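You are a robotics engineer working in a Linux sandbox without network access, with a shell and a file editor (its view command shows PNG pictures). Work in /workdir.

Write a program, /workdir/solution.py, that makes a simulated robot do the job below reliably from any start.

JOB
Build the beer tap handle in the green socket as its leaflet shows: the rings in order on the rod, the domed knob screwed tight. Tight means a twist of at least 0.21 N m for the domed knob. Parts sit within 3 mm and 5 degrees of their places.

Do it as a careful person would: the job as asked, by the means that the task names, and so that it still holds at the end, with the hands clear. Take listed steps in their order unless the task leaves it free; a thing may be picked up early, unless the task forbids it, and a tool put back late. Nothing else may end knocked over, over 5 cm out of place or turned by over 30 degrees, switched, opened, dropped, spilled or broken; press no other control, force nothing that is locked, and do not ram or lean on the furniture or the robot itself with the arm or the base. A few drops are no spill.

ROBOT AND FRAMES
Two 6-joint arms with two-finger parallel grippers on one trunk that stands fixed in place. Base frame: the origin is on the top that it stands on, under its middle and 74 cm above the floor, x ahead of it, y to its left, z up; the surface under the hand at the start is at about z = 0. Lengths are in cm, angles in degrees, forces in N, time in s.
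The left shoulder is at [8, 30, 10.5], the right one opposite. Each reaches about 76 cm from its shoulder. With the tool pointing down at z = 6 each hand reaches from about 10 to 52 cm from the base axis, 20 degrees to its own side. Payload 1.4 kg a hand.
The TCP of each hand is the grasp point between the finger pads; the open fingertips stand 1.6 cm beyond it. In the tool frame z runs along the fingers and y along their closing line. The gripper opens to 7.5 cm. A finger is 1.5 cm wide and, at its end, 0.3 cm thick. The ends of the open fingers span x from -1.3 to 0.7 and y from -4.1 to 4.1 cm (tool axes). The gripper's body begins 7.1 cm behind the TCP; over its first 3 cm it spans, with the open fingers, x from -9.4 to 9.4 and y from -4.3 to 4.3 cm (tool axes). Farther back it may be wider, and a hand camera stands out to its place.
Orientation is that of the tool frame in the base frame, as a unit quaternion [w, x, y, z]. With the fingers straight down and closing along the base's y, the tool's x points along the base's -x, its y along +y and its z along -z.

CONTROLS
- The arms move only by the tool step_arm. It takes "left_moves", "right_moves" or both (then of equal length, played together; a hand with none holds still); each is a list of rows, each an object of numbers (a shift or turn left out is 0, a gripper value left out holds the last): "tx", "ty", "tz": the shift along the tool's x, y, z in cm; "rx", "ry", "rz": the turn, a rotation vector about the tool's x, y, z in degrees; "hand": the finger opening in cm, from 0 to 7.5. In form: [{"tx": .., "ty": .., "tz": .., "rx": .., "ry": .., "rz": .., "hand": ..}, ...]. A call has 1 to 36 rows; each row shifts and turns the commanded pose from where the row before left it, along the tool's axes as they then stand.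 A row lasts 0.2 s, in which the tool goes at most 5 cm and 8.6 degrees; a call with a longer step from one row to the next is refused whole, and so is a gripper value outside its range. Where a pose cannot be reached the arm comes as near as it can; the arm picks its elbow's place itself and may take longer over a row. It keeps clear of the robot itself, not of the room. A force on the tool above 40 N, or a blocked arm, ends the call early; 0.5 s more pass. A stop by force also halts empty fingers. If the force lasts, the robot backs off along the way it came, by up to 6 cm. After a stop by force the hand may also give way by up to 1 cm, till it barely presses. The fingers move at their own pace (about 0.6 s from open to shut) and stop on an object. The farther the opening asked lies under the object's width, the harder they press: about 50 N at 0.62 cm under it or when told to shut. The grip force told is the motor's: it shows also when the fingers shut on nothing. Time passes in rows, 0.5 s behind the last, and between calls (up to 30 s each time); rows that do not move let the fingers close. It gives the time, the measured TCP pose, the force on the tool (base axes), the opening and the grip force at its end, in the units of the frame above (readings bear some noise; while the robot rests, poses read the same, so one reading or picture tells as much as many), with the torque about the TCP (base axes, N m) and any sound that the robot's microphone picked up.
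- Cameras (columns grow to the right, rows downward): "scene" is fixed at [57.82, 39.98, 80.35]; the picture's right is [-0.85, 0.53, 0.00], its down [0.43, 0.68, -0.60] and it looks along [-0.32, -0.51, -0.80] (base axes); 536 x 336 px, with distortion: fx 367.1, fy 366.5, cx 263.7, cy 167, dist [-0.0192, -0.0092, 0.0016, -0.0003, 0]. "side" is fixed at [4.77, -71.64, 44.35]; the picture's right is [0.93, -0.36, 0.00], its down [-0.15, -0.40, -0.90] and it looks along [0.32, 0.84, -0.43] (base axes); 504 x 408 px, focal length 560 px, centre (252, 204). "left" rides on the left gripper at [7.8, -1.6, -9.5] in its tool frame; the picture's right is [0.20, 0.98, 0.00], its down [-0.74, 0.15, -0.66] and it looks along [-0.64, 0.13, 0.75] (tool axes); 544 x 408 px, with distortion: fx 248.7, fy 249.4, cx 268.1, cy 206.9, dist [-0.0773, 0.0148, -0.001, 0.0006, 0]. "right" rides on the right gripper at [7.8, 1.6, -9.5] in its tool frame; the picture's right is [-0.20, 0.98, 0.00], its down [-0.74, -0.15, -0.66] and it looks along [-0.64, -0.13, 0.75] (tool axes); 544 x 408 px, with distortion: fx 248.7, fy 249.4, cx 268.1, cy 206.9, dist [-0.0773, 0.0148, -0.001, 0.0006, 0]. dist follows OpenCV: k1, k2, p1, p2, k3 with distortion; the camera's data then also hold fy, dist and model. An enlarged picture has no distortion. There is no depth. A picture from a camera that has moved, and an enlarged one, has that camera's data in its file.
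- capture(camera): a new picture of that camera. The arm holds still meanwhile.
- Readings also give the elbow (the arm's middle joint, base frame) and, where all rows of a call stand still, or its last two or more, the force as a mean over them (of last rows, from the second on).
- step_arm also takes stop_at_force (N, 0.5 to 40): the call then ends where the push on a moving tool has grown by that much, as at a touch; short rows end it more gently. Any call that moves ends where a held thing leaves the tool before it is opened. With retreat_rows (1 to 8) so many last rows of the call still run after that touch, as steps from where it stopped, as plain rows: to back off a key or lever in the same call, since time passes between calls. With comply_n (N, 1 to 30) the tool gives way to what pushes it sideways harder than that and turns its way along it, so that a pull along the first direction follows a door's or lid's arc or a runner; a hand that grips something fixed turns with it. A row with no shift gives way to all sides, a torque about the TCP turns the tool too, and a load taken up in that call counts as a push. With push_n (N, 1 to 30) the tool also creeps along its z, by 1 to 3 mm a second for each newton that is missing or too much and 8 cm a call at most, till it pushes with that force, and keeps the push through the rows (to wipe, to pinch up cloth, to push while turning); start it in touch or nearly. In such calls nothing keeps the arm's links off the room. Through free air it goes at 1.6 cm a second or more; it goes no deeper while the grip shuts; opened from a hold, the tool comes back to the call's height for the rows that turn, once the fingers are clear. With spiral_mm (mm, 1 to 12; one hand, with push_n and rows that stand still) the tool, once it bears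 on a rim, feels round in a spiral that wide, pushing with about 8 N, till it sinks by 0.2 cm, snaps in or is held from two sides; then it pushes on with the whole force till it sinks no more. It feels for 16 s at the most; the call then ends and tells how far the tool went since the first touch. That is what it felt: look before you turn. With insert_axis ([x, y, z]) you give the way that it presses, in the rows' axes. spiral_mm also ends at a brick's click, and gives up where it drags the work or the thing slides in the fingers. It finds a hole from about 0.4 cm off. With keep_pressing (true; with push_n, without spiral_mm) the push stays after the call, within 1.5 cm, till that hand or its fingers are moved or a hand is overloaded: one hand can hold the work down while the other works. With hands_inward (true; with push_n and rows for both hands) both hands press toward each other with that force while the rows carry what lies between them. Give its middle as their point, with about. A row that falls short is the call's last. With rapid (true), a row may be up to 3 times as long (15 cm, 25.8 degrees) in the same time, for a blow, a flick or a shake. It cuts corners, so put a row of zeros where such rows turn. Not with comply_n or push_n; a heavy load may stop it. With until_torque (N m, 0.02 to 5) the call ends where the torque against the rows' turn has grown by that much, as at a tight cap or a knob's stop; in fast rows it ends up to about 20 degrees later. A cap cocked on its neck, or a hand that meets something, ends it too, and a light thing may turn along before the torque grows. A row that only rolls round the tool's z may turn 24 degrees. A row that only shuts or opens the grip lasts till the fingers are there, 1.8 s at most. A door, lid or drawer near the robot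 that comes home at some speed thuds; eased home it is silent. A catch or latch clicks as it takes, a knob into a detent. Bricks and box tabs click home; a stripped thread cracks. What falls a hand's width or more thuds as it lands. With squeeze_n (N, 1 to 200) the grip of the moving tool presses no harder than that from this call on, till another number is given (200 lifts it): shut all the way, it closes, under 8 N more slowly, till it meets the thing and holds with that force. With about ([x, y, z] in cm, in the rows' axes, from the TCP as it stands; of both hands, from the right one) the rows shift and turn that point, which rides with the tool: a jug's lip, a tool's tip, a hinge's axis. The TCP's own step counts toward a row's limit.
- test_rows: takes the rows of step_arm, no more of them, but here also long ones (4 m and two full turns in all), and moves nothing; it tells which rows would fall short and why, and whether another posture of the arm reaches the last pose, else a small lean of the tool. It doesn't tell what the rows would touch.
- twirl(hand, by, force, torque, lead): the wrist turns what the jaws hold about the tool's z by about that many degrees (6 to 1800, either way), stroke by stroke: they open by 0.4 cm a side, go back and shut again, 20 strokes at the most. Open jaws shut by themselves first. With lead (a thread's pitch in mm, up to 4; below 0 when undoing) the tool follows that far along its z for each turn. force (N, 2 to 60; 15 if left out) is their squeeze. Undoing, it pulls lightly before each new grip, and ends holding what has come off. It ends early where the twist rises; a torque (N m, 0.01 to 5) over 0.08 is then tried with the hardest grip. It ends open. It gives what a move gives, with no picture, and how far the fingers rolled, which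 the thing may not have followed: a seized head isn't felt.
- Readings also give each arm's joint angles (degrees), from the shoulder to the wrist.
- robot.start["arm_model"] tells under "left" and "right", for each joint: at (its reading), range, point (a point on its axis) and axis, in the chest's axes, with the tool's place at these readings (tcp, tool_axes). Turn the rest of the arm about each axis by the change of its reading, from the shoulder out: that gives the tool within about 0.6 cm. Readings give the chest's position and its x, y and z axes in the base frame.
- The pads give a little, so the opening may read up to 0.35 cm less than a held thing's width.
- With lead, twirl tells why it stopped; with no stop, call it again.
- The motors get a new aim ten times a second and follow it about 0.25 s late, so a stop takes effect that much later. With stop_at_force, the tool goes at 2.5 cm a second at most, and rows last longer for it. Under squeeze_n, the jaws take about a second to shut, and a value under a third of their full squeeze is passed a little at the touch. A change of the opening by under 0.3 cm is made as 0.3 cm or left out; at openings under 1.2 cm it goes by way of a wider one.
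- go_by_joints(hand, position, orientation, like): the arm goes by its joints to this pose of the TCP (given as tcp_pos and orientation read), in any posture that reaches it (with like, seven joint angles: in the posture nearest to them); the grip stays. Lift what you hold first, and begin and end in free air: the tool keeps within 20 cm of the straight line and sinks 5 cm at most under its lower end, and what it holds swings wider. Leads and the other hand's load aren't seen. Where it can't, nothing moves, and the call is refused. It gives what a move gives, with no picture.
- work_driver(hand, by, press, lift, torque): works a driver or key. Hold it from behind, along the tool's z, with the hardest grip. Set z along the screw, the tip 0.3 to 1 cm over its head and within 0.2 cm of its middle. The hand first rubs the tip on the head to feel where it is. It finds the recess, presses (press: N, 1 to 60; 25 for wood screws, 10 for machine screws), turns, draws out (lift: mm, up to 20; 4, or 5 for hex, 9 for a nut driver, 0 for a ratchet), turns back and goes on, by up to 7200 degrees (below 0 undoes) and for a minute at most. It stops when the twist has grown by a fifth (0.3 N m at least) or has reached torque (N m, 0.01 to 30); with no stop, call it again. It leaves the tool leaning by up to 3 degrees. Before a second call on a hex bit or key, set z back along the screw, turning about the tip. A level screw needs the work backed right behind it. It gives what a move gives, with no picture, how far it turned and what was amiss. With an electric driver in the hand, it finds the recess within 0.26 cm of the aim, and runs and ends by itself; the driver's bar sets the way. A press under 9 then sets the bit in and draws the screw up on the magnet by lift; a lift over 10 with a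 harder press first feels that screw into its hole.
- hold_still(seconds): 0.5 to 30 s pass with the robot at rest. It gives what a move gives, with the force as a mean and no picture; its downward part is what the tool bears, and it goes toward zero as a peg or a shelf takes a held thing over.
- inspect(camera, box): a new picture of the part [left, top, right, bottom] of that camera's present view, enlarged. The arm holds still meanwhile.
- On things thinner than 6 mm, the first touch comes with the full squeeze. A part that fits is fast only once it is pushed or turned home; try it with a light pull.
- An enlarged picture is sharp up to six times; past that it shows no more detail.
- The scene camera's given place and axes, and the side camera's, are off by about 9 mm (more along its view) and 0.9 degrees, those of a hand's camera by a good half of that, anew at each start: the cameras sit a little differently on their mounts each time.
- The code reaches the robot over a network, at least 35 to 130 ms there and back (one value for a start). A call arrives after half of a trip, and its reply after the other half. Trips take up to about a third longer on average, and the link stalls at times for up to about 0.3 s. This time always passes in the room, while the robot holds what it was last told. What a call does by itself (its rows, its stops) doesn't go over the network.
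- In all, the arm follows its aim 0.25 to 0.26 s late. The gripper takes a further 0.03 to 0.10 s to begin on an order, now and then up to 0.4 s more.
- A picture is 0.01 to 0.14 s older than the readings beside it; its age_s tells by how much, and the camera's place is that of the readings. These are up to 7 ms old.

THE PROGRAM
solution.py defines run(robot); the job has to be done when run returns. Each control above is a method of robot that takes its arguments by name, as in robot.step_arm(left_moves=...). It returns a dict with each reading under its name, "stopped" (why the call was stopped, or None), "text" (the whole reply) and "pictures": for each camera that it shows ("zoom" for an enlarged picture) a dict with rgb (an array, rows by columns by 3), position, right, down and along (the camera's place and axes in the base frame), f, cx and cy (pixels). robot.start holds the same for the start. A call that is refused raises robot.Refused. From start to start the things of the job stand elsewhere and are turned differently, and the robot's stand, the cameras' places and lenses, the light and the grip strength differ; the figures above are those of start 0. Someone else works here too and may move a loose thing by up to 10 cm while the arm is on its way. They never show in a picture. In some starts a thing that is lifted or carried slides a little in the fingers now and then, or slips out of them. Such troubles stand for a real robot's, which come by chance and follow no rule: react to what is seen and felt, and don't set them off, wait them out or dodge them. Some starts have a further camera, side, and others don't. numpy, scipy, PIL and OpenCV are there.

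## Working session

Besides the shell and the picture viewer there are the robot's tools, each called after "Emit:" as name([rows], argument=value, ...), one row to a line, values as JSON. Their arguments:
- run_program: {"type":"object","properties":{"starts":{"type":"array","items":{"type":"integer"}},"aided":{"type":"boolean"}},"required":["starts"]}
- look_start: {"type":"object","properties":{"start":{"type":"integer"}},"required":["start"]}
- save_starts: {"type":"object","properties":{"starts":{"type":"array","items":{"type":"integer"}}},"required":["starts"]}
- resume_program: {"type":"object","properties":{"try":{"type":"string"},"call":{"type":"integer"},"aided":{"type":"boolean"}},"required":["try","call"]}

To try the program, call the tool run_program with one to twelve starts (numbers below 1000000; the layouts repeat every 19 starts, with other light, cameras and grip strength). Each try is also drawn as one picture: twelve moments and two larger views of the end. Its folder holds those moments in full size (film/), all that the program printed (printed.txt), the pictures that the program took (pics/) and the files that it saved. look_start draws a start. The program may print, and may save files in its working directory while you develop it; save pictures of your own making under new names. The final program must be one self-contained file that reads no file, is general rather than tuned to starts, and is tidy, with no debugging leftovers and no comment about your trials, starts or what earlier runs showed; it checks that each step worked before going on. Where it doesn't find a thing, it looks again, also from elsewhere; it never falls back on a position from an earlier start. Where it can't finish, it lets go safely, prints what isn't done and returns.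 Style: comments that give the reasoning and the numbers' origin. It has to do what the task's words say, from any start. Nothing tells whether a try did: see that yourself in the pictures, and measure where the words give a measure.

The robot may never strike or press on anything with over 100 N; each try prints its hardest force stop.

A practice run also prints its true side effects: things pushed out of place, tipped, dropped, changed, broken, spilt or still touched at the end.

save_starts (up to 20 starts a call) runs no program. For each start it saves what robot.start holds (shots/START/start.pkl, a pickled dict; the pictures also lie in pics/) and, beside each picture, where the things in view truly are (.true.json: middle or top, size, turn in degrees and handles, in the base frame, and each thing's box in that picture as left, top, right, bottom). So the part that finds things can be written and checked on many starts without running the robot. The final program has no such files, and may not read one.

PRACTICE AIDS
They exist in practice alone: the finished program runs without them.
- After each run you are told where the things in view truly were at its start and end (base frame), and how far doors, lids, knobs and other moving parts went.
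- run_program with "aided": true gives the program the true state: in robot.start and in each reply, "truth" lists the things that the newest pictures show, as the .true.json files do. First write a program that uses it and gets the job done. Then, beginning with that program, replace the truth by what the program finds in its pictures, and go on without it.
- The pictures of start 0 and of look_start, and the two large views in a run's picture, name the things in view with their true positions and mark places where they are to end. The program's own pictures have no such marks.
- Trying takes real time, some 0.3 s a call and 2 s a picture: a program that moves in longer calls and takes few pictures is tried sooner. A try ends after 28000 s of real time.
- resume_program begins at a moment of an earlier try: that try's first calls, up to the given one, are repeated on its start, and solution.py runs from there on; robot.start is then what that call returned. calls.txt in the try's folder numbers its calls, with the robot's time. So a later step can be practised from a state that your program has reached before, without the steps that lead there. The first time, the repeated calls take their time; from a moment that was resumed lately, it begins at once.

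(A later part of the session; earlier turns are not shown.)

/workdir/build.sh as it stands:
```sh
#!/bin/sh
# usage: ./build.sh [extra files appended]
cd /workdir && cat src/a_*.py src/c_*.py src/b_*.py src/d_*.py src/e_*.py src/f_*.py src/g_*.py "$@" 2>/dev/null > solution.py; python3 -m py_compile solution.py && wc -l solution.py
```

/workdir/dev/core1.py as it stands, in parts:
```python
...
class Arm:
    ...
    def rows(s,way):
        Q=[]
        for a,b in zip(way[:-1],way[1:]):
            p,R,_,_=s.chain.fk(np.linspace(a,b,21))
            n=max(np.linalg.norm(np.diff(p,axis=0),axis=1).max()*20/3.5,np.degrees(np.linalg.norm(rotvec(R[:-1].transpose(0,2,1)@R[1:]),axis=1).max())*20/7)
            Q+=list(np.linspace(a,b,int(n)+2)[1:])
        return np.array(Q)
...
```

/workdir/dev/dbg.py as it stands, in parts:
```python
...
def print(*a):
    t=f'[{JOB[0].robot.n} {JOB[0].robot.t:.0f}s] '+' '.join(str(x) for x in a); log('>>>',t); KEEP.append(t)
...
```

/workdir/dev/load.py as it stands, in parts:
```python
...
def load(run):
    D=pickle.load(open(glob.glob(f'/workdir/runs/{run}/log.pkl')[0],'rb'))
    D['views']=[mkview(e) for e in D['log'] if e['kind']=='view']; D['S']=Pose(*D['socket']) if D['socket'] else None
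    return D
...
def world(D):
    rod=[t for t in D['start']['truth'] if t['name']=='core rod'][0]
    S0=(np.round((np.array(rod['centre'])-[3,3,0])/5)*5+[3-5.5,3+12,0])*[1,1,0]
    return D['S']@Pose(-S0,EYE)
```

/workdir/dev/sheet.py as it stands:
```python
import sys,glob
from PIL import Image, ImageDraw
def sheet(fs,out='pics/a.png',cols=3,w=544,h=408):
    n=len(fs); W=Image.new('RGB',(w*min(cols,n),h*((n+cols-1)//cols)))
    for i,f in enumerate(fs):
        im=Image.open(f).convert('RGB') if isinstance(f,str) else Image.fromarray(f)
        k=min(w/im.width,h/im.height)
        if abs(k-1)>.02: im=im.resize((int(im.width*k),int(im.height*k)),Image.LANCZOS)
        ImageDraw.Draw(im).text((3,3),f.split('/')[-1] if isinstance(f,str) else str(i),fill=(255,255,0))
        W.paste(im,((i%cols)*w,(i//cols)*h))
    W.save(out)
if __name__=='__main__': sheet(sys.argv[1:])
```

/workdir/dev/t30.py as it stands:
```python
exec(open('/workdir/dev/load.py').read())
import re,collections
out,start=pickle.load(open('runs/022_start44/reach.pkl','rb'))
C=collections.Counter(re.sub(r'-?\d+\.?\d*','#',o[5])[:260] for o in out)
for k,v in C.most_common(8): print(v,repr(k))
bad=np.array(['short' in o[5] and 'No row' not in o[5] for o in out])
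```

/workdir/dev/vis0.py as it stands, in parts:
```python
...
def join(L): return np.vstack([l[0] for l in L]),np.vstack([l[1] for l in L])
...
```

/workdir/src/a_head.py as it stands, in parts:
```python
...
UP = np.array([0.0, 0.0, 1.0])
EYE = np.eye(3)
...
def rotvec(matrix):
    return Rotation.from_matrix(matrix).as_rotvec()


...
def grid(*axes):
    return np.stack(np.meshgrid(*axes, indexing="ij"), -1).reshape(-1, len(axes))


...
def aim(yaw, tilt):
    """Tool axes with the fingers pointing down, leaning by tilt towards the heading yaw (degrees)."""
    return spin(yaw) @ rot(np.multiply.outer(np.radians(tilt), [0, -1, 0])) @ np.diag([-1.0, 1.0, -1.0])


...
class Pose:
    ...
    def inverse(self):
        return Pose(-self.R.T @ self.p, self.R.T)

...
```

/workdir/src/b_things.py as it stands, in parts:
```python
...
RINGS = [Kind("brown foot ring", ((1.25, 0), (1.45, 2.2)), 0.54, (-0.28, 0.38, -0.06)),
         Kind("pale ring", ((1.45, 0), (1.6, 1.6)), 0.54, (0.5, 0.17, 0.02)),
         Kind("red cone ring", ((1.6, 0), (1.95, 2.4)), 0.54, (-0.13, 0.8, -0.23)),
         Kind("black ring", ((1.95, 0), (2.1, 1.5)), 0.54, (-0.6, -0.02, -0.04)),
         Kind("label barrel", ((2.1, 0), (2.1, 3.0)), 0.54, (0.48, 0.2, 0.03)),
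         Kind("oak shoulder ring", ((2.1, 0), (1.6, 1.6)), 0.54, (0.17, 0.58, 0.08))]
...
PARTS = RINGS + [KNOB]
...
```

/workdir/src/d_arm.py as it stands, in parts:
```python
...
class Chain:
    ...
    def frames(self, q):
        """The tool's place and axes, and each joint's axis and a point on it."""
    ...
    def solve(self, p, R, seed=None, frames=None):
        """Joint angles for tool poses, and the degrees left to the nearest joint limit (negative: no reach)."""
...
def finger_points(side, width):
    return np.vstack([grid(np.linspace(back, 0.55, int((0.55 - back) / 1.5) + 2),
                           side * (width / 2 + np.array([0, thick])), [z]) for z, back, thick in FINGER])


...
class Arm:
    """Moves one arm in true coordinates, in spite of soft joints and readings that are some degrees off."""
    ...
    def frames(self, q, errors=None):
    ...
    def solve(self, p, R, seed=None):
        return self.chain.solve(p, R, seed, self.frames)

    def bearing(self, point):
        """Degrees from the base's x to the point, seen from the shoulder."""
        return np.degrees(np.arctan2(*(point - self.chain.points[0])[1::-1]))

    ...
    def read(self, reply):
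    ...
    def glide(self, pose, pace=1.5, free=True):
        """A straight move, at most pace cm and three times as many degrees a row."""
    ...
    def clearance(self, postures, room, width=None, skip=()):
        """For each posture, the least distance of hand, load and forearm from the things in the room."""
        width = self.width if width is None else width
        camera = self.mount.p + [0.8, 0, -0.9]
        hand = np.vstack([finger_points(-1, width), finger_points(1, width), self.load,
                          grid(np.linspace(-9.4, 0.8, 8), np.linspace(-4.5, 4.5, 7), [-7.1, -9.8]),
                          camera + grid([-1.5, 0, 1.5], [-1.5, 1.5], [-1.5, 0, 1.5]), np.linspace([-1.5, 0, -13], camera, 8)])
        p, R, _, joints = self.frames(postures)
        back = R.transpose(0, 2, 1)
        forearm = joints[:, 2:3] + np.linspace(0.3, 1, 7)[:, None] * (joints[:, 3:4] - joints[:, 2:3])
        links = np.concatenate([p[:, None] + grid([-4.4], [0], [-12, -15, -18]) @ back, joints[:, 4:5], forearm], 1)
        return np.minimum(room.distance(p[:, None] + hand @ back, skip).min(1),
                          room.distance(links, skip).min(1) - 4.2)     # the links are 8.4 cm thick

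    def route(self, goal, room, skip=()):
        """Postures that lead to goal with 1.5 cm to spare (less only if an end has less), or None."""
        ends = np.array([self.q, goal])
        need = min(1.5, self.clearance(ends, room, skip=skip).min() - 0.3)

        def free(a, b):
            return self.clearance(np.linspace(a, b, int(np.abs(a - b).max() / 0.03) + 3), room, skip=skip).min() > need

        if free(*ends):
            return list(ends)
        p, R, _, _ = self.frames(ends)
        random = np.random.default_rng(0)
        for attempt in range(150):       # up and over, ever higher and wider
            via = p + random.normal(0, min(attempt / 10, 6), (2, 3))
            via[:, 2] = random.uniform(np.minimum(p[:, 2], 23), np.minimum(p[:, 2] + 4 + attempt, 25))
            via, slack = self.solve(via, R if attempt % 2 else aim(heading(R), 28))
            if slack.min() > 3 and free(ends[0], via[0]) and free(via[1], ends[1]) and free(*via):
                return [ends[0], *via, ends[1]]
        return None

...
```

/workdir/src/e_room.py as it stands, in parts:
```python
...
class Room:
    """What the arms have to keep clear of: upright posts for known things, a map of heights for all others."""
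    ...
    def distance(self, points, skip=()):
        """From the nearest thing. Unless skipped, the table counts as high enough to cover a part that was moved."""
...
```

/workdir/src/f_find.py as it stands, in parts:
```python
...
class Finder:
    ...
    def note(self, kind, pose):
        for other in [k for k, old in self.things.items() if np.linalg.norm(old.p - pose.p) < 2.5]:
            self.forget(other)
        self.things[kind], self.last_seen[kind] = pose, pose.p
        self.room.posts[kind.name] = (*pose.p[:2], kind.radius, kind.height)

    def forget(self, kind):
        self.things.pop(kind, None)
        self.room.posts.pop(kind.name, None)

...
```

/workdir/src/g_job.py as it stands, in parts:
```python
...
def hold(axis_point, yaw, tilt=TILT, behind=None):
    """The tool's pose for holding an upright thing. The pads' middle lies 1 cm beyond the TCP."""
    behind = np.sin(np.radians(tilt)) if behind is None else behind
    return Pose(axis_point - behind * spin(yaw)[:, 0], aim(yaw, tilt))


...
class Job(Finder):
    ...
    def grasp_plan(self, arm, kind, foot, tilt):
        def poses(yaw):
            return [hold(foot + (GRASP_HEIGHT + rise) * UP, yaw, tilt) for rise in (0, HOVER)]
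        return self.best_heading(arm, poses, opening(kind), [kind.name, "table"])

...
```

```bash
cd /workdir && cat >> dev/t30.py <<'E'
bad=np.array(['would' in o[5] for o in out]); c=np.array([o[4] for o in out])
for lo in np.arange(-1.5,5,.5): m=(c>=lo)&(c<lo+.5); print(lo,m.sum(),bad[m].sum())
class R: pass
r=R(); r.start=start; a=Arm(r,'right'); b=Arm(r,'left')
print(a.chain.points,np.degrees(a.chain.rest),np.degrees(a.chain.low),np.degrees(a.chain.high))
for o in sorted([o for o,x in zip(out,bad) if x],key=lambda o:-o[4])[:28]:
    p,Rm,ax,J=a.chain.frames(o[3]); cam=p[0]+Rm[0]@a.mount.p
    print('%.1f'%o[4],o[0],'yaw %.0f tilt %.0f'%(o[1],o[2]),np.round(np.degrees(o[3])),'cam',np.round(cam),re.findall(r'short by (.*?) deg',o[5]))
E
python3 dev/t30.py | tail -n +5
```

```text
-1.5 38 16
-1.0 37 16
-0.5 30 6
0.0 38 11
0.5 35 7
1.0 46 8
1.5 48 7
2.0 36 0
2.5 47 1
3.0 36 0
3.5 41 0
4.0 31 0
4.5 37 0
[[  6.01 -29.99   6.42]
 [  8.01 -29.97  10.51]
 [ 19.36 -29.87  34.35]
 [ 44.5  -29.66  36.38]
 [ 48.37 -29.63  28.94]
 [ 44.39 -29.64  25.45]] [ 0.48 25.47 73.68 81.47 89.66  0.31] [-148.  -88.    2.  -88.    2. -118.] [173. 118. 175.  88. 178. 118.]
2.6 [ 20.68 -21.5    3.08] yaw -4 tilt 41 [ 51. -45. 158.  41. 122.  47.] cam [  9. -19.   5.] ['1.4 cm and 4.0']
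2.0 [  6.94 -15.5    6.48] yaw 5 tilt 31 [105. -26. 139.  73. 120. 101.] cam [ -5. -15.  11.] ['2.0 cm and 2.0']
1.8 [  8.89 -16.04   6.53] yaw -24 tilt 15 [ 79. -28. 138.  73. 105. 103.] cam [  0. -11.  14.] ['2.2 cm and 5.0']
1.8 [  9.83 -20.41   7.53] yaw 103 tilt 1 [ 78. -31. 138.  72.  90. -25.] cam [ 10. -28.  17.] ['2.6 cm and 11.0']
1.7 [ 22.12 -27.95   5.09] yaw 49 tilt 33 [ -9. -39. 149.  52.  63. -53.] cam [ 13. -36.   9.] ['4.2 cm and 10.0']
1.7 [ 15.05 -23.05  10.12] yaw 64 tilt 16 [ 36. -42. 136.  72.  82. -27.] cam [  9. -31.  17.] ['1.8 cm and 5.0']
1.7 [ 17.97 -25.95   9.57] yaw 28 tilt 14 [ 19. -37. 135.  68.  88.  -9.] cam [  9. -29.  17.] ['2.0 cm and 1.0']
1.5 [ 10.4  -23.3    5.29] yaw 50 tilt -17 [ 53. -14. 139.  72.  89.   3.] cam [  6. -26.  17.] ['4.4 cm and 9.0']
1.4 [  7.3  -15.56   4.49] yaw 153 tilt 38 [ 57. -28. 146.  67.  52. -98.] cam [ 17. -22.   7.] ['3.7 cm and 23.0']
1.4 [  7.76 -15.65   4.89] yaw 130 tilt 19 [ 79. -34. 145.  57.  76. -49.] cam [ 13. -25.  11.] ['2.0 cm and 10.0']
1.4 [  6.6  -19.42   8.47] yaw 108 tilt -3 [ 94. -25. 134.  74.  91. -14.] cam [  7. -27.  18.] ['1.8 cm and 7.0']
1.2 [  6.16 -15.9    3.79] yaw 153 tilt 22 [ 81. -33. 147.  59.  69. -71.] cam [ 15. -22.  10.] ['5.5 cm and 31.0']
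1.2 [  7.56 -21.72   5.05] yaw 72 tilt -13 [ 76. -17. 140.  70.  89.   4.] cam [  4. -26.  16.] ['7.1 cm and 19.0']
1.2 [ 11.25 -23.32   7.32] yaw 69 tilt -19 [ 61. -12. 134.  77.  93.  -8.] cam [  8. -27.  19.] ['2.5 cm and 8.0']
1.1 [ 14.83 -19.09   2.69] yaw 144 tilt -22 [ 88. -12. 145.  59. 108. -54.] cam [ 17. -23.  14.] ['1.4 cm and 10.0']
1.0 [ 20.16 -27.49   7.18] yaw 10 tilt 5 [ 10. -23. 134.  64.  90.  -0.] cam [ 11. -27.  16.] ['0.4 cm and 0.0']
1.0 [  9.72 -17.36   5.46] yaw -19 tilt 29 [ 92. -25. 140.  76. 117. 114.] cam [ -0. -12.  10.] ['2.1 cm and 4.0']
0.8 [  9.47 -17.3    2.16] yaw -25 tilt 4 [ 61. -30. 150.  60.  94.  86.] cam [  3. -12.  11.] ['3.6 cm and 8.0']
0.6 [ 15.35 -20.02   6.68] yaw 72 tilt 5 [ 51. -25. 136.  64.  88. -20.] cam [ 11. -28.  15.] ['1.7 cm and 6.0']
0.6 [  8.13 -17.59   2.94] yaw 28 tilt 15 [ 81. -36. 150.  57. 102.  52.] cam [ -1. -21.  10.] ['1.7 cm and 1.0']
0.5 [ 19.59 -28.88   3.38] yaw 50 tilt 25 [ -6. -41. 152.  55.  69. -53.] cam [ 11. -36.   9.] ['7.1 cm and 13.0']
0.5 [  6.16 -17.22   3.66] yaw 187 tilt 9 [ 98. -32. 147.  66.  81. -89.] cam [ 15. -18.  12.] ['7.0 cm and 48.0']
0.5 [ 18.67 -29.53   4.8 ] yaw -85 tilt 32 [ 25. -26. 143.  75. 120. 113.] cam [ 19. -18.   9.] ['0.5 cm and 3.0']
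0.4 [  7.67 -18.99   3.33] yaw 140 tilt -3 [ 99. -26. 146.  62.  92. -41.] cam [ 12. -25.  13.] ['6.6 cm and 35.0']
0.4 [ 17.96 -25.58   6.42] yaw 49 tilt 4 [ 26. -27. 138.  65.  88. -23.] cam [ 11. -31.  15.] ['2.4 cm and 5.0']
0.4 [ 13.56 -20.36   3.57] yaw -8 tilt 9 [ 46. -33. 147.  60.  97.  53.] cam [  5. -18.  12.] ['0.5 cm and 1.0']
0.3 [ 11.49 -15.69   9.73] yaw 77 tilt 21 [ 68. -38. 136.  61.  87.  -9.] cam [  8. -26.  16.] ['3.4 cm and 11.0']
0.1 [ 18.45 -31.43   2.9 ] yaw -108 tilt 13 [ -9. -32. 148.  66. 103.  99.] cam [ 23. -23.  10.] ['1.6 cm and 10.0']
```

```bash
cd /workdir && cat > dev/t31.py <<'E'
exec(open('/workdir/dev/load.py').read())
out,start=pickle.load(open('runs/022_start44/reach.pkl','rb'))
bad=np.array(['would' in o[5] for o in out]); Q=np.array([o[3] for o in out])
class R: pass
r=R(); r.start=start; a=Arm(r,'right'); b=Arm(r,'left')
def parts(Q,width=7.5):
    camera=a.mount.p+[0.8,0,-0.9]
    hand=np.vstack([finger_points(-1,width),finger_points(1,width),grid(np.linspace(-9.4,0.8,8),np.linspace(-4.5,4.5,7),[-7.1,-9.8]),camera+grid([-1.5,0,1.5],[-1.5,1.5],[-1.5,0,1.5]),np.linspace([-1.5,0,-13],camera,8)])
    p,Rm,_,J=a.frames(Q); P=p[:,None]+hand@Rm.transpose(0,2,1)
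    up=J[:,1:2]+np.linspace(0,1,10)[:,None]*(J[:,2:3]-J[:,1:2])
    du=np.linalg.norm(P[:,:,None]-up[:,None],axis=3).min((1,2))
    def post(x,y,h): 
        return np.hypot(np.hypot(P[...,0]-x,P[...,1]-y),np.maximum(P[...,2]-h,0)).min(1)
    return du,post(6,-30,8),post(0,0,60)
du,db,dc=parts(Q)
c=np.array([o[4] for o in out])
for i in sorted(np.where(bad)[0],key=lambda i:-c[i])[:30]: print('%.1f up %.1f base %.1f col %.1f'%(c[i],du[i],db[i],dc[i]),end=' | ')
print()
for ru in (4,5,6,7,8):
  for rb in (5,6,7):
    for rc in (6,7,8,9):
        m=np.minimum(np.minimum(du-ru,db-rb),dc-rc)>0.3
        if (m&bad).sum()<8: print(ru,rb,rc,'pass bad',(m&bad).sum(),'pass good',(m&~bad).sum())
E
python3 dev/t31.py
```

```text
2.6 up 6.8 base 8.9 col 18.3 | 2.0 up 6.3 base 8.8 col 10.0 | 1.8 up 6.3 base 9.0 col 8.1 | 1.8 up 3.3 base 8.0 col 12.5 | 1.7 up 6.1 base 7.7 col 28.9 | 1.7 up 3.0 base 8.2 col 18.6 | 1.7 up 2.4 base 7.8 col 25.2 | 1.5 up 1.1 base 7.6 col 16.7 | 1.4 up 5.6 base 7.5 col 10.2 | 1.4 up 5.9 base 7.8 col 9.5 | 1.4 up 2.2 base 9.2 col 10.7 | 1.2 up 5.3 base 7.4 col 7.8 | 1.2 up 1.2 base 7.9 col 10.6 | 1.2 up 1.6 base 7.2 col 14.2 | 1.1 up 6.4 base 7.9 col 11.1 | 1.0 up 3.3 base 7.9 col 27.8 | 1.0 up 5.2 base 7.8 col 10.0 | 0.8 up 5.1 base 6.8 col 9.9 | 0.6 up 2.9 base 7.3 col 15.5 | 0.6 up 4.9 base 6.7 col 13.2 | 0.5 up 5.2 base 6.6 col 27.6 | 0.5 up 4.5 base 6.7 col 11.7 | 0.5 up 4.6 base 7.0 col 22.9 | 0.4 up 4.5 base 6.5 col 8.7 | 0.4 up 3.1 base 7.1 col 24.1 | 0.4 up 4.4 base 6.6 col 15.8 | 0.3 up 3.1 base 6.9 col 10.2 | 0.1 up 4.2 base 6.2 col 29.8 | 0.1 up 4.4 base 6.2 col 20.3 | 0.1 up 4.2 base 6.9 col 14.1 | 
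4 7 8 pass bad 7 pass good 265
4 7 9 pass bad 7 pass good 219
5 5 8 pass bad 6 pass good 255
5 5 9 pass bad 6 pass good 209
5 6 8 pass bad 6 pass good 254
5 6 9 pass bad 6 pass good 208
5 7 8 pass bad 6 pass good 251
5 7 9 pass bad 6 pass good 205
6 5 6 pass bad 3 pass good 298
6 5 7 pass bad 3 pass good 270
6 5 8 pass bad 3 pass good 218
6 5 9 pass bad 3 pass good 175
6 6 6 pass bad 3 pass good 298
6 6 7 pass bad 3 pass good 270
6 6 8 pass bad 3 pass good 218
6 6 9 pass bad 3 pass good 175
6 7 6 pass bad 3 pass good 298
6 7 7 pass bad 3 pass good 270
6 7 8 pass bad 3 pass good 218
6 7 9 pass bad 3 pass good 175
7 5 6 pass bad 0 pass good 260
7 5 7 pass bad 0 pass good 233
7 5 8 pass bad 0 pass good 182
7 5 9 pass bad 0 pass good 139
7 6 6 pass bad 0 pass good 260
7 6 7 pass bad 0 pass good 233
7 6 8 pass bad 0 pass good 182
7 6 9 pass bad 0 pass good 139
7 7 6 pass bad 0 pass good 260
7 7 7 pass bad 0 pass good 233
7 7 8 pass bad 0 pass good 182
7 7 9 pass bad 0 pass good 139
8 5 6 pass bad 0 pass good 226
8 5 7 pass bad 0 pass good 199
8 5 8 pass bad 0 pass good 149
8 5 9 pass bad 0 pass good 108
8 6 6 pass bad 0 pass good 226
8 6 7 pass bad 0 pass good 199
8 6 8 pass bad 0 pass good 149
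8 6 9 pass bad 0 pass good 108
8 7 6 pass bad 0 pass good 226
8 7 7 pass bad 0 pass good 199
8 7 8 pass bad 0 pass good 149
8 7 9 pass bad 0 pass good 108
```

```bash
cd /workdir && python3 - <<'E'
p='src/d_arm.py'; s=open(p).read()
old=s[s.index('        links = np.concatenate([p[:, None] + grid([-4.4]'):s.index('    def route(')]
new='''        links = np.concatenate([p[:, None] + grid([-4.4], [0], [-12, -15, -18]) @ back, joints[:, 4:5], forearm], 1)
        hand = p[:, None] + hand @ back
        from_shoulder, upper_arm = hand - joints[:, 1:2], joints[:, 2:3] - joints[:, 1:2]
        along = np.clip((from_shoulder * upper_arm).sum(2) / (upper_arm ** 2).sum(2), 0, 1)
        # The links are 8.4 cm thick, and the robot lets the hand no nearer than 6.6 cm to its upper arm's middle.
        return np.min([room.distance(hand, skip).min(1), room.distance(links, skip).min(1) - 4.2,
                       np.linalg.norm(from_shoulder - along[..., None] * upper_arm, axis=2).min(1) - 6.6], 0)

'''
s=s.replace(old,new); open(p,'w').write(s)
E
cat > dev/offjob.py <<'E'
exec(open('/workdir/dev/load.py').read())
class R: pass
def offjob(run):
    D=load(run); r=R(); r.start=D['start']; j=Job(r); j.socket=D['S']; j.room.map=np.float32(D['map']); j.room.least_height=2.4
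    for a in j.arms:
        a.errors=D['arms'][a.name]['errors']; a.tcp_in_camera=D['arms'][a.name]['tcp']; a.sightings=[0]*5
    W=world(D); T={t['name']:t for t in D['start']['truth']}
    j.room.posts.update({k:v for k,v in D['posts'].items() if k in('plate','boss','holder','rod','stack')})
    for k in PARTS:
        if k.name in T: j.note(k,Pose(W(T[k.name]['centre'])*[1,1,0],EYE))
    return j,D
E
cat > dev/t32.py <<'E'
exec(open('/workdir/dev/offjob.py').read())
j,D=offjob('021_start44')
k=RINGS[3]; foot=j.things[k].p; print(foot)
for arm in j.arms:
  for tilt in (-30,-20,-10,0,10,25,35,42): print(arm.name,tilt,np.round(j.grasp_plan(arm,k,foot,tilt),2),end=' | ')
print()
for kk in PARTS: j.forget(kk)
for x in range(6,30,2):
    row=''
    for y in range(-40,14,2):
        f=np.array([x,y,0.])
        if j.room.distance(f[None]+UP,['table'])[0]<2: row+='  #'; continue
        m=j.grasp_plan(j.right,k,f,25)[1]
        if m>2.6: row+='  .'; continue
        m=max(j.grasp_plan(a,k,f,t)[1] for a in j.arms for t in (-20,0,25,42))
        row+='  X' if m<0 else '%3d'%m
    print('%2d'%x,row)
E
time python3 dev/t32.py
```

```text
[ 15.44 -22.65   0.  ]
right -30 [-63.55  -1.  ] | right -20 [-63.11  -1.  ] | right -10 [-62.63  -1.  ] | right 0 [-62.13  -1.  ] | right 10 [-61.61  -1.  ] | right 25 [-60.85  -1.  ] | right 35 [-60.38  -1.  ] | right 42 [-60.07  -1.  ] | left -30 [-179.32   -1.  ] | left -20 [-179.48   -1.  ] | left -10 [-179.66   -1.  ] | left 0 [-179.84   -1.  ] | left 10 [-180.03   -1.  ] | left 25 [-180.29   -1.  ] | left 35 [-135.45    3.26] | left 42 [-140.55    4.05] | 
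 6   X  X  #  #  #  #  #  #  #  #  X  3  4  .  .  3  2  X  #  #  #  #  #  X  3  4  4
 8   X  X  #  #  #  #  #  #  #  X  X  3  4  .  .  4  4  3  2  X  X  X  2  3  4  4  4
10   X  X  #  #  #  #  #  #  #  X  2  3  4  .  .  .  .  4  3  3  2  2  3  4  .  .  .
12   X  X  X  #  #  #  #  #  X  3  3  4  4  .  .  .  .  .  .  .  .  .  .  .  .  .  .
14   X  X  X  X  X  #  X  X  2  4  4  4  4  .  .  .  .  .  .  .  .  .  .  .  .  .  .
16   X  X  X  X  X  X  X  2  4  4  4  4  .  .  .  .  .  .  .  .  .  .  .  .  .  .  .
18   2  X  X  X  2  2  2  3  4  4  4  4  .  .  .  .  .  .  .  .  .  .  .  .  .  .  .
20   3  3  2  2  4  4  4  4  4  4  4  .  .  .  .  .  .  .  .  .  .  .  .  .  .  .  .
22   .  4  3  3  4  4  4  4  4  4  .  .  .  .  .  .  .  .  .  .  .  .  .  .  .  .  .
24   .  .  .  4  4  4  4  .  .  .  .  .  .  .  .  .  .  .  .  .  .  .  .  .  .  .  .
26   .  .  .  .  .  .  .  .  .  .  .  .  .  .  .  .  .  .  .  .  .  .  .  .  .  .  .
28   .  .  .  .  .  .  .  .  .  .  .  .  .  .  #  #  #  #  #  4  .  .  .  .  .  .  .
real	0m22.005s
user	0m22.092s
sys	0m0.112s
```

```bash
cd /workdir && cat > dev/exp_reach.py <<'E'

import pickle
def run(robot):
    arms=[Arm(robot,'right'),Arm(robot,'left')]; room=Room(arms); room.least_height=-5
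    a=arms[0]; out=[]
    a.glide(Pose(np.array([30,-20,20.]),aim(20,22)))
    a.glide(Pose(np.array([28,-18,14.]),aim(20,15)))
    p0,R0,_,_=a.chain.frames(a.command); P0=Pose(p0[0],R0[0])
    for f in ([13.8,-23,0],[16.3,-30,0],[15,-35,0],[18,-30,0]):
      f=np.array(f,float); out.append(str(f))
      for tilt in (-40,-30,-20,-10,0,10,25,35):
        row='%3d '%tilt
        for dy in range(-120,121,20):
            yaw=a.bearing(f)+dy
            Ps=[hold(f+z*UP,yaw,tilt) for z in (5.9,1.9)]
            q,sl=a.solve(np.array([P.p for P in Ps]),np.array([P.R for P in Ps]))
            if sl.min()<2: row+='      '; continue
            c=a.clearance(q,room,5.8).min(); rows=[]; L=P0
            for P in Ps:
                D=L.inverse()@P; L=P
                rows.append(dict(zip(("tx","ty","tz","rx","ry","rz"),np.r_[D.p,np.degrees(rotvec(D.R))].tolist())))
            r=robot.test_rows(right_moves=rows); row+='%5.1f%s'%(c,'x' if 'would' in r['text'] else '+')
        out.append(row)
    open('reach.txt','w').write('\n'.join(out))
E
./build.sh dev/exp_reach.py
```

```text
1512 solution.py
```

Emit:
run_program(starts=[44], aided=true)

```text
start 44: the program ran to its end; ended at 45 s after 380 calls; force stops 0; side effects: none; picture: runs/023_start44/film.png
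truly, at the start (base frame, cm): core rod middle [38.0, -22.0, 8.6], turned -70.0 degrees; brown foot ring middle [26.1, 5.8, 1.1], turned -169.0 degrees; pale ring middle [26.7, -28.9, 0.8], turned -130.0 degrees; red cone ring middle [40.0, 6.0, 1.2], turned -96.0 degrees; black ring middle [13.8, -23.0, 0.8], turned -142.0 degrees; label barrel middle [26.6, 13.2, 1.5], turned -22.0 degrees; oak shoulder ring middle [38.8, -3.6, 0.8], turned -115.0 degrees; domed knob middle [18.1, -10.3, 1.6], turned 63.0 degrees; wide green sleeve middle [36.5, 24.0, 3.8], turned 90.0 degrees; red sleeve middle [29.5, 33.0, 3.8], turned 90.0 degrees; black thumb nut middle [32.5, 46.0, 12.5], turned -90.0 degrees; clamp washer middle [32.5, 46.0, 10.7], turned 90.0 degrees; worn sleeve middle [32.5, 46.0, 6.2], turned 90.0 degrees; leaflet middle [57.3, -14.2, 13.3], turned -88.0 degrees; leaflet middle [56.9, 46.0, 13.3], turned -90.0 degrees; pale slat middle [16.9, -45.5, 2.3], turned 0.0 degrees
truly, at the end (base frame, cm): core rod middle [38.0, -22.0, 8.6], turned -71.0 degrees; brown foot ring middle [26.1, 5.8, 1.1], turned -169.0 degrees; pale ring middle [26.7, -28.9, 0.8], turned -130.0 degrees; red cone ring middle [40.0, 6.0, 1.2], turned -96.0 degrees; black ring middle [13.8, -23.0, 0.8], turned -142.0 degrees; label barrel middle [26.6, 13.2, 1.5], turned -22.0 degrees; oak shoulder ring middle [38.8, -3.6, 0.8], turned -115.0 degrees; domed knob middle [18.1, -10.3, 1.6], turned 63.0 degrees; wide green sleeve middle [36.5, 24.0, 3.8], turned 90.0 degrees; red sleeve middle [29.5, 33.0, 3.8], turned 90.0 degrees; black thumb nut middle [32.5, 46.0, 12.5], turned -90.0 degrees; clamp washer middle [32.5, 46.0, 10.7], turned 90.0 degrees; worn sleeve middle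 [32.5, 46.0, 6.2], turned 90.0 degrees; leaflet middle [56.9, 46.0, 13.3], turned -90.0 degrees; leaflet middle [57.3, -14.2, 13.3], turned -88.0 degrees; pale slat middle [16.9, -45.5, 2.3], turned 0.0 degrees
```

```bash
cd /workdir && cat runs/023_start44/reach.txt
```

```text
[ 13.8 -23.    0. ]
-40  -4.0x -2.8x -1.2+  0.4+ -0.3+ -1.5+ -2.1+ -2.6x -2.9x -2.0x -1.5x -2.8x -4.0x
-30  -4.3x -2.9x -1.7x -0.1+ -0.3+ -2.0+ -2.8+ -3.3x -3.3x -1.8x -1.7x -2.9x -4.3x
-20  -4.6x -3.1x -2.3x -0.8+ -0.4+ -2.8+ -4.2x -4.8x -3.7x -1.6x -2.3x -3.1x -4.6x
-10  -4.6x -3.2x -2.8x -1.6x -0.4+ -3.2x -6.0x -6.5x -3.7x -1.6x -2.8x -3.2x -4.6x
  0  -4.6x -3.4x -3.2x -2.5x -0.9+ -3.3x -6.5x -6.4x -3.9x -2.5x -3.2x -3.4x -4.6x
 10  -4.3x -3.3x -3.4x -3.3x -2.6x -3.3x -6.4x -6.4x -3.2x -3.3x -3.4x -3.3x -4.3x
 25              -3.5x -4.2x -4.9x -3.8x -6.4x -5.6x -4.9x -4.2x -3.5x            
 35                    -4.6x -5.3x -4.6x -6.2x -4.8x -5.3x -4.6x                  
[ 16.3 -30.    0. ]
-40  -4.1x -3.0x -1.3x  0.2+ -0.4+ -1.7+ -2.3+ -2.7+ -3.0+ -2.1+ -1.3+ -3.0x -4.1x
-30  -4.4x -3.1x -1.9x -0.3+ -0.4+ -2.1+ -3.0+ -3.5x -3.5x -1.9+ -1.9x -3.1x -4.4x
-20  -4.7x -3.3x -2.5x -1.0+ -0.5+ -2.9+ -4.4x -4.9x -3.8x -1.7+ -2.5x -3.3x -4.7x
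-10  -4.8x -3.4x -3.0x -1.7x -0.5+ -3.3x -6.1x -6.5x -3.8x -1.7x -3.0x -3.4x -4.8x
  0  -4.7x -3.6x -3.3x -2.6x -1.0+ -3.3x -6.4x -6.5x -3.9x -2.6x -3.3x -3.6x -4.7x
 10  -4.4x -3.5x -3.6x -3.5x -2.8x -3.3x -6.3x -6.4x -3.2x -3.5x -3.6x -3.5x -4.4x
 25              -3.6x -4.3x -5.0x -3.9x -6.4x -5.5x -5.1x -4.4x -3.6x            
 35                    -4.8x -5.4x -4.7x -6.2x -4.9x -5.4x -4.8x                  
[ 15. -35.   0.]
-40  -4.1x -3.0x -1.3x  0.2x -0.4+ -1.7+ -2.3+ -2.7+ -3.0+ -2.1+ -1.3+ -3.0x -4.1x
-30  -4.4x -3.1x -1.9x -0.3x -0.4+ -2.1+ -3.0+ -3.5+ -3.5x -1.9+ -1.9x -3.1x -4.4x
-20  -4.7x -3.3x -2.5x -1.0x -0.5+ -2.9+ -4.4x -4.9x -3.8x -1.7+ -2.5x -3.3x -4.7x
-10  -4.8x -3.4x -3.0x -1.7x -0.5x -3.3x -6.1x -6.5x -3.8x -1.7x -3.0x -3.4x -4.8x
  0  -4.7x -3.6x -3.3x -2.6x -1.0x -3.3x -6.4x -6.5x -3.9x -2.6x -3.3x -3.6x -4.7x
 10  -4.4x -3.5x -3.6x -3.5x -2.8x -3.3x -6.3x -6.4x -3.2x -3.5x -3.6x -3.5x -4.4x
 25              -3.6x -4.3x -5.0x -3.9x -6.4x -5.5x -5.1x -4.4x -3.6x            
 35                    -4.8x -5.4x -4.7x -6.2x -4.9x -5.4x -4.8x                  
[ 18. -30.   0.]
-40  -2.8x -1.5x  0.2+  1.7+  0.7+ -0.6+ -1.2+ -1.7+ -1.9+ -0.9+  0.0+ -1.5x -2.8x
-30  -3.1x -1.5x -0.4+  1.2+  0.8+ -0.9+ -1.8+ -2.3+ -2.1+ -0.6+ -0.4+ -1.5x -3.1x
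-20  -3.3x -1.7x -0.9+  0.5+  0.6+ -1.7+ -2.9+ -3.5x -2.6x -0.3+ -0.9+ -1.7x -3.3x
-10  -3.5x -1.9x -1.4x -0.2+  0.6+ -2.5+ -4.6x -5.1x -2.7x -0.4+ -1.4x -1.9x -3.5x
  0  -3.4x -2.0x -1.7x -1.1+  0.3+ -2.8x -6.5x -6.0x -3.0x -1.1x -1.7x -2.0x -3.4x
 10  -3.2x -1.9x -2.0x -1.9x -1.2+ -2.9x -6.5x -5.9x -3.0x -1.9x -2.0x -1.9x -3.2x
 25              -2.0x -2.8x -3.5x -3.1x -6.5x -6.1x -3.5x -2.8x -2.0x            
 35              -1.9x -3.2x -4.2x -3.5x -6.4x -5.0x -4.2x -3.2x -1.9x            
```

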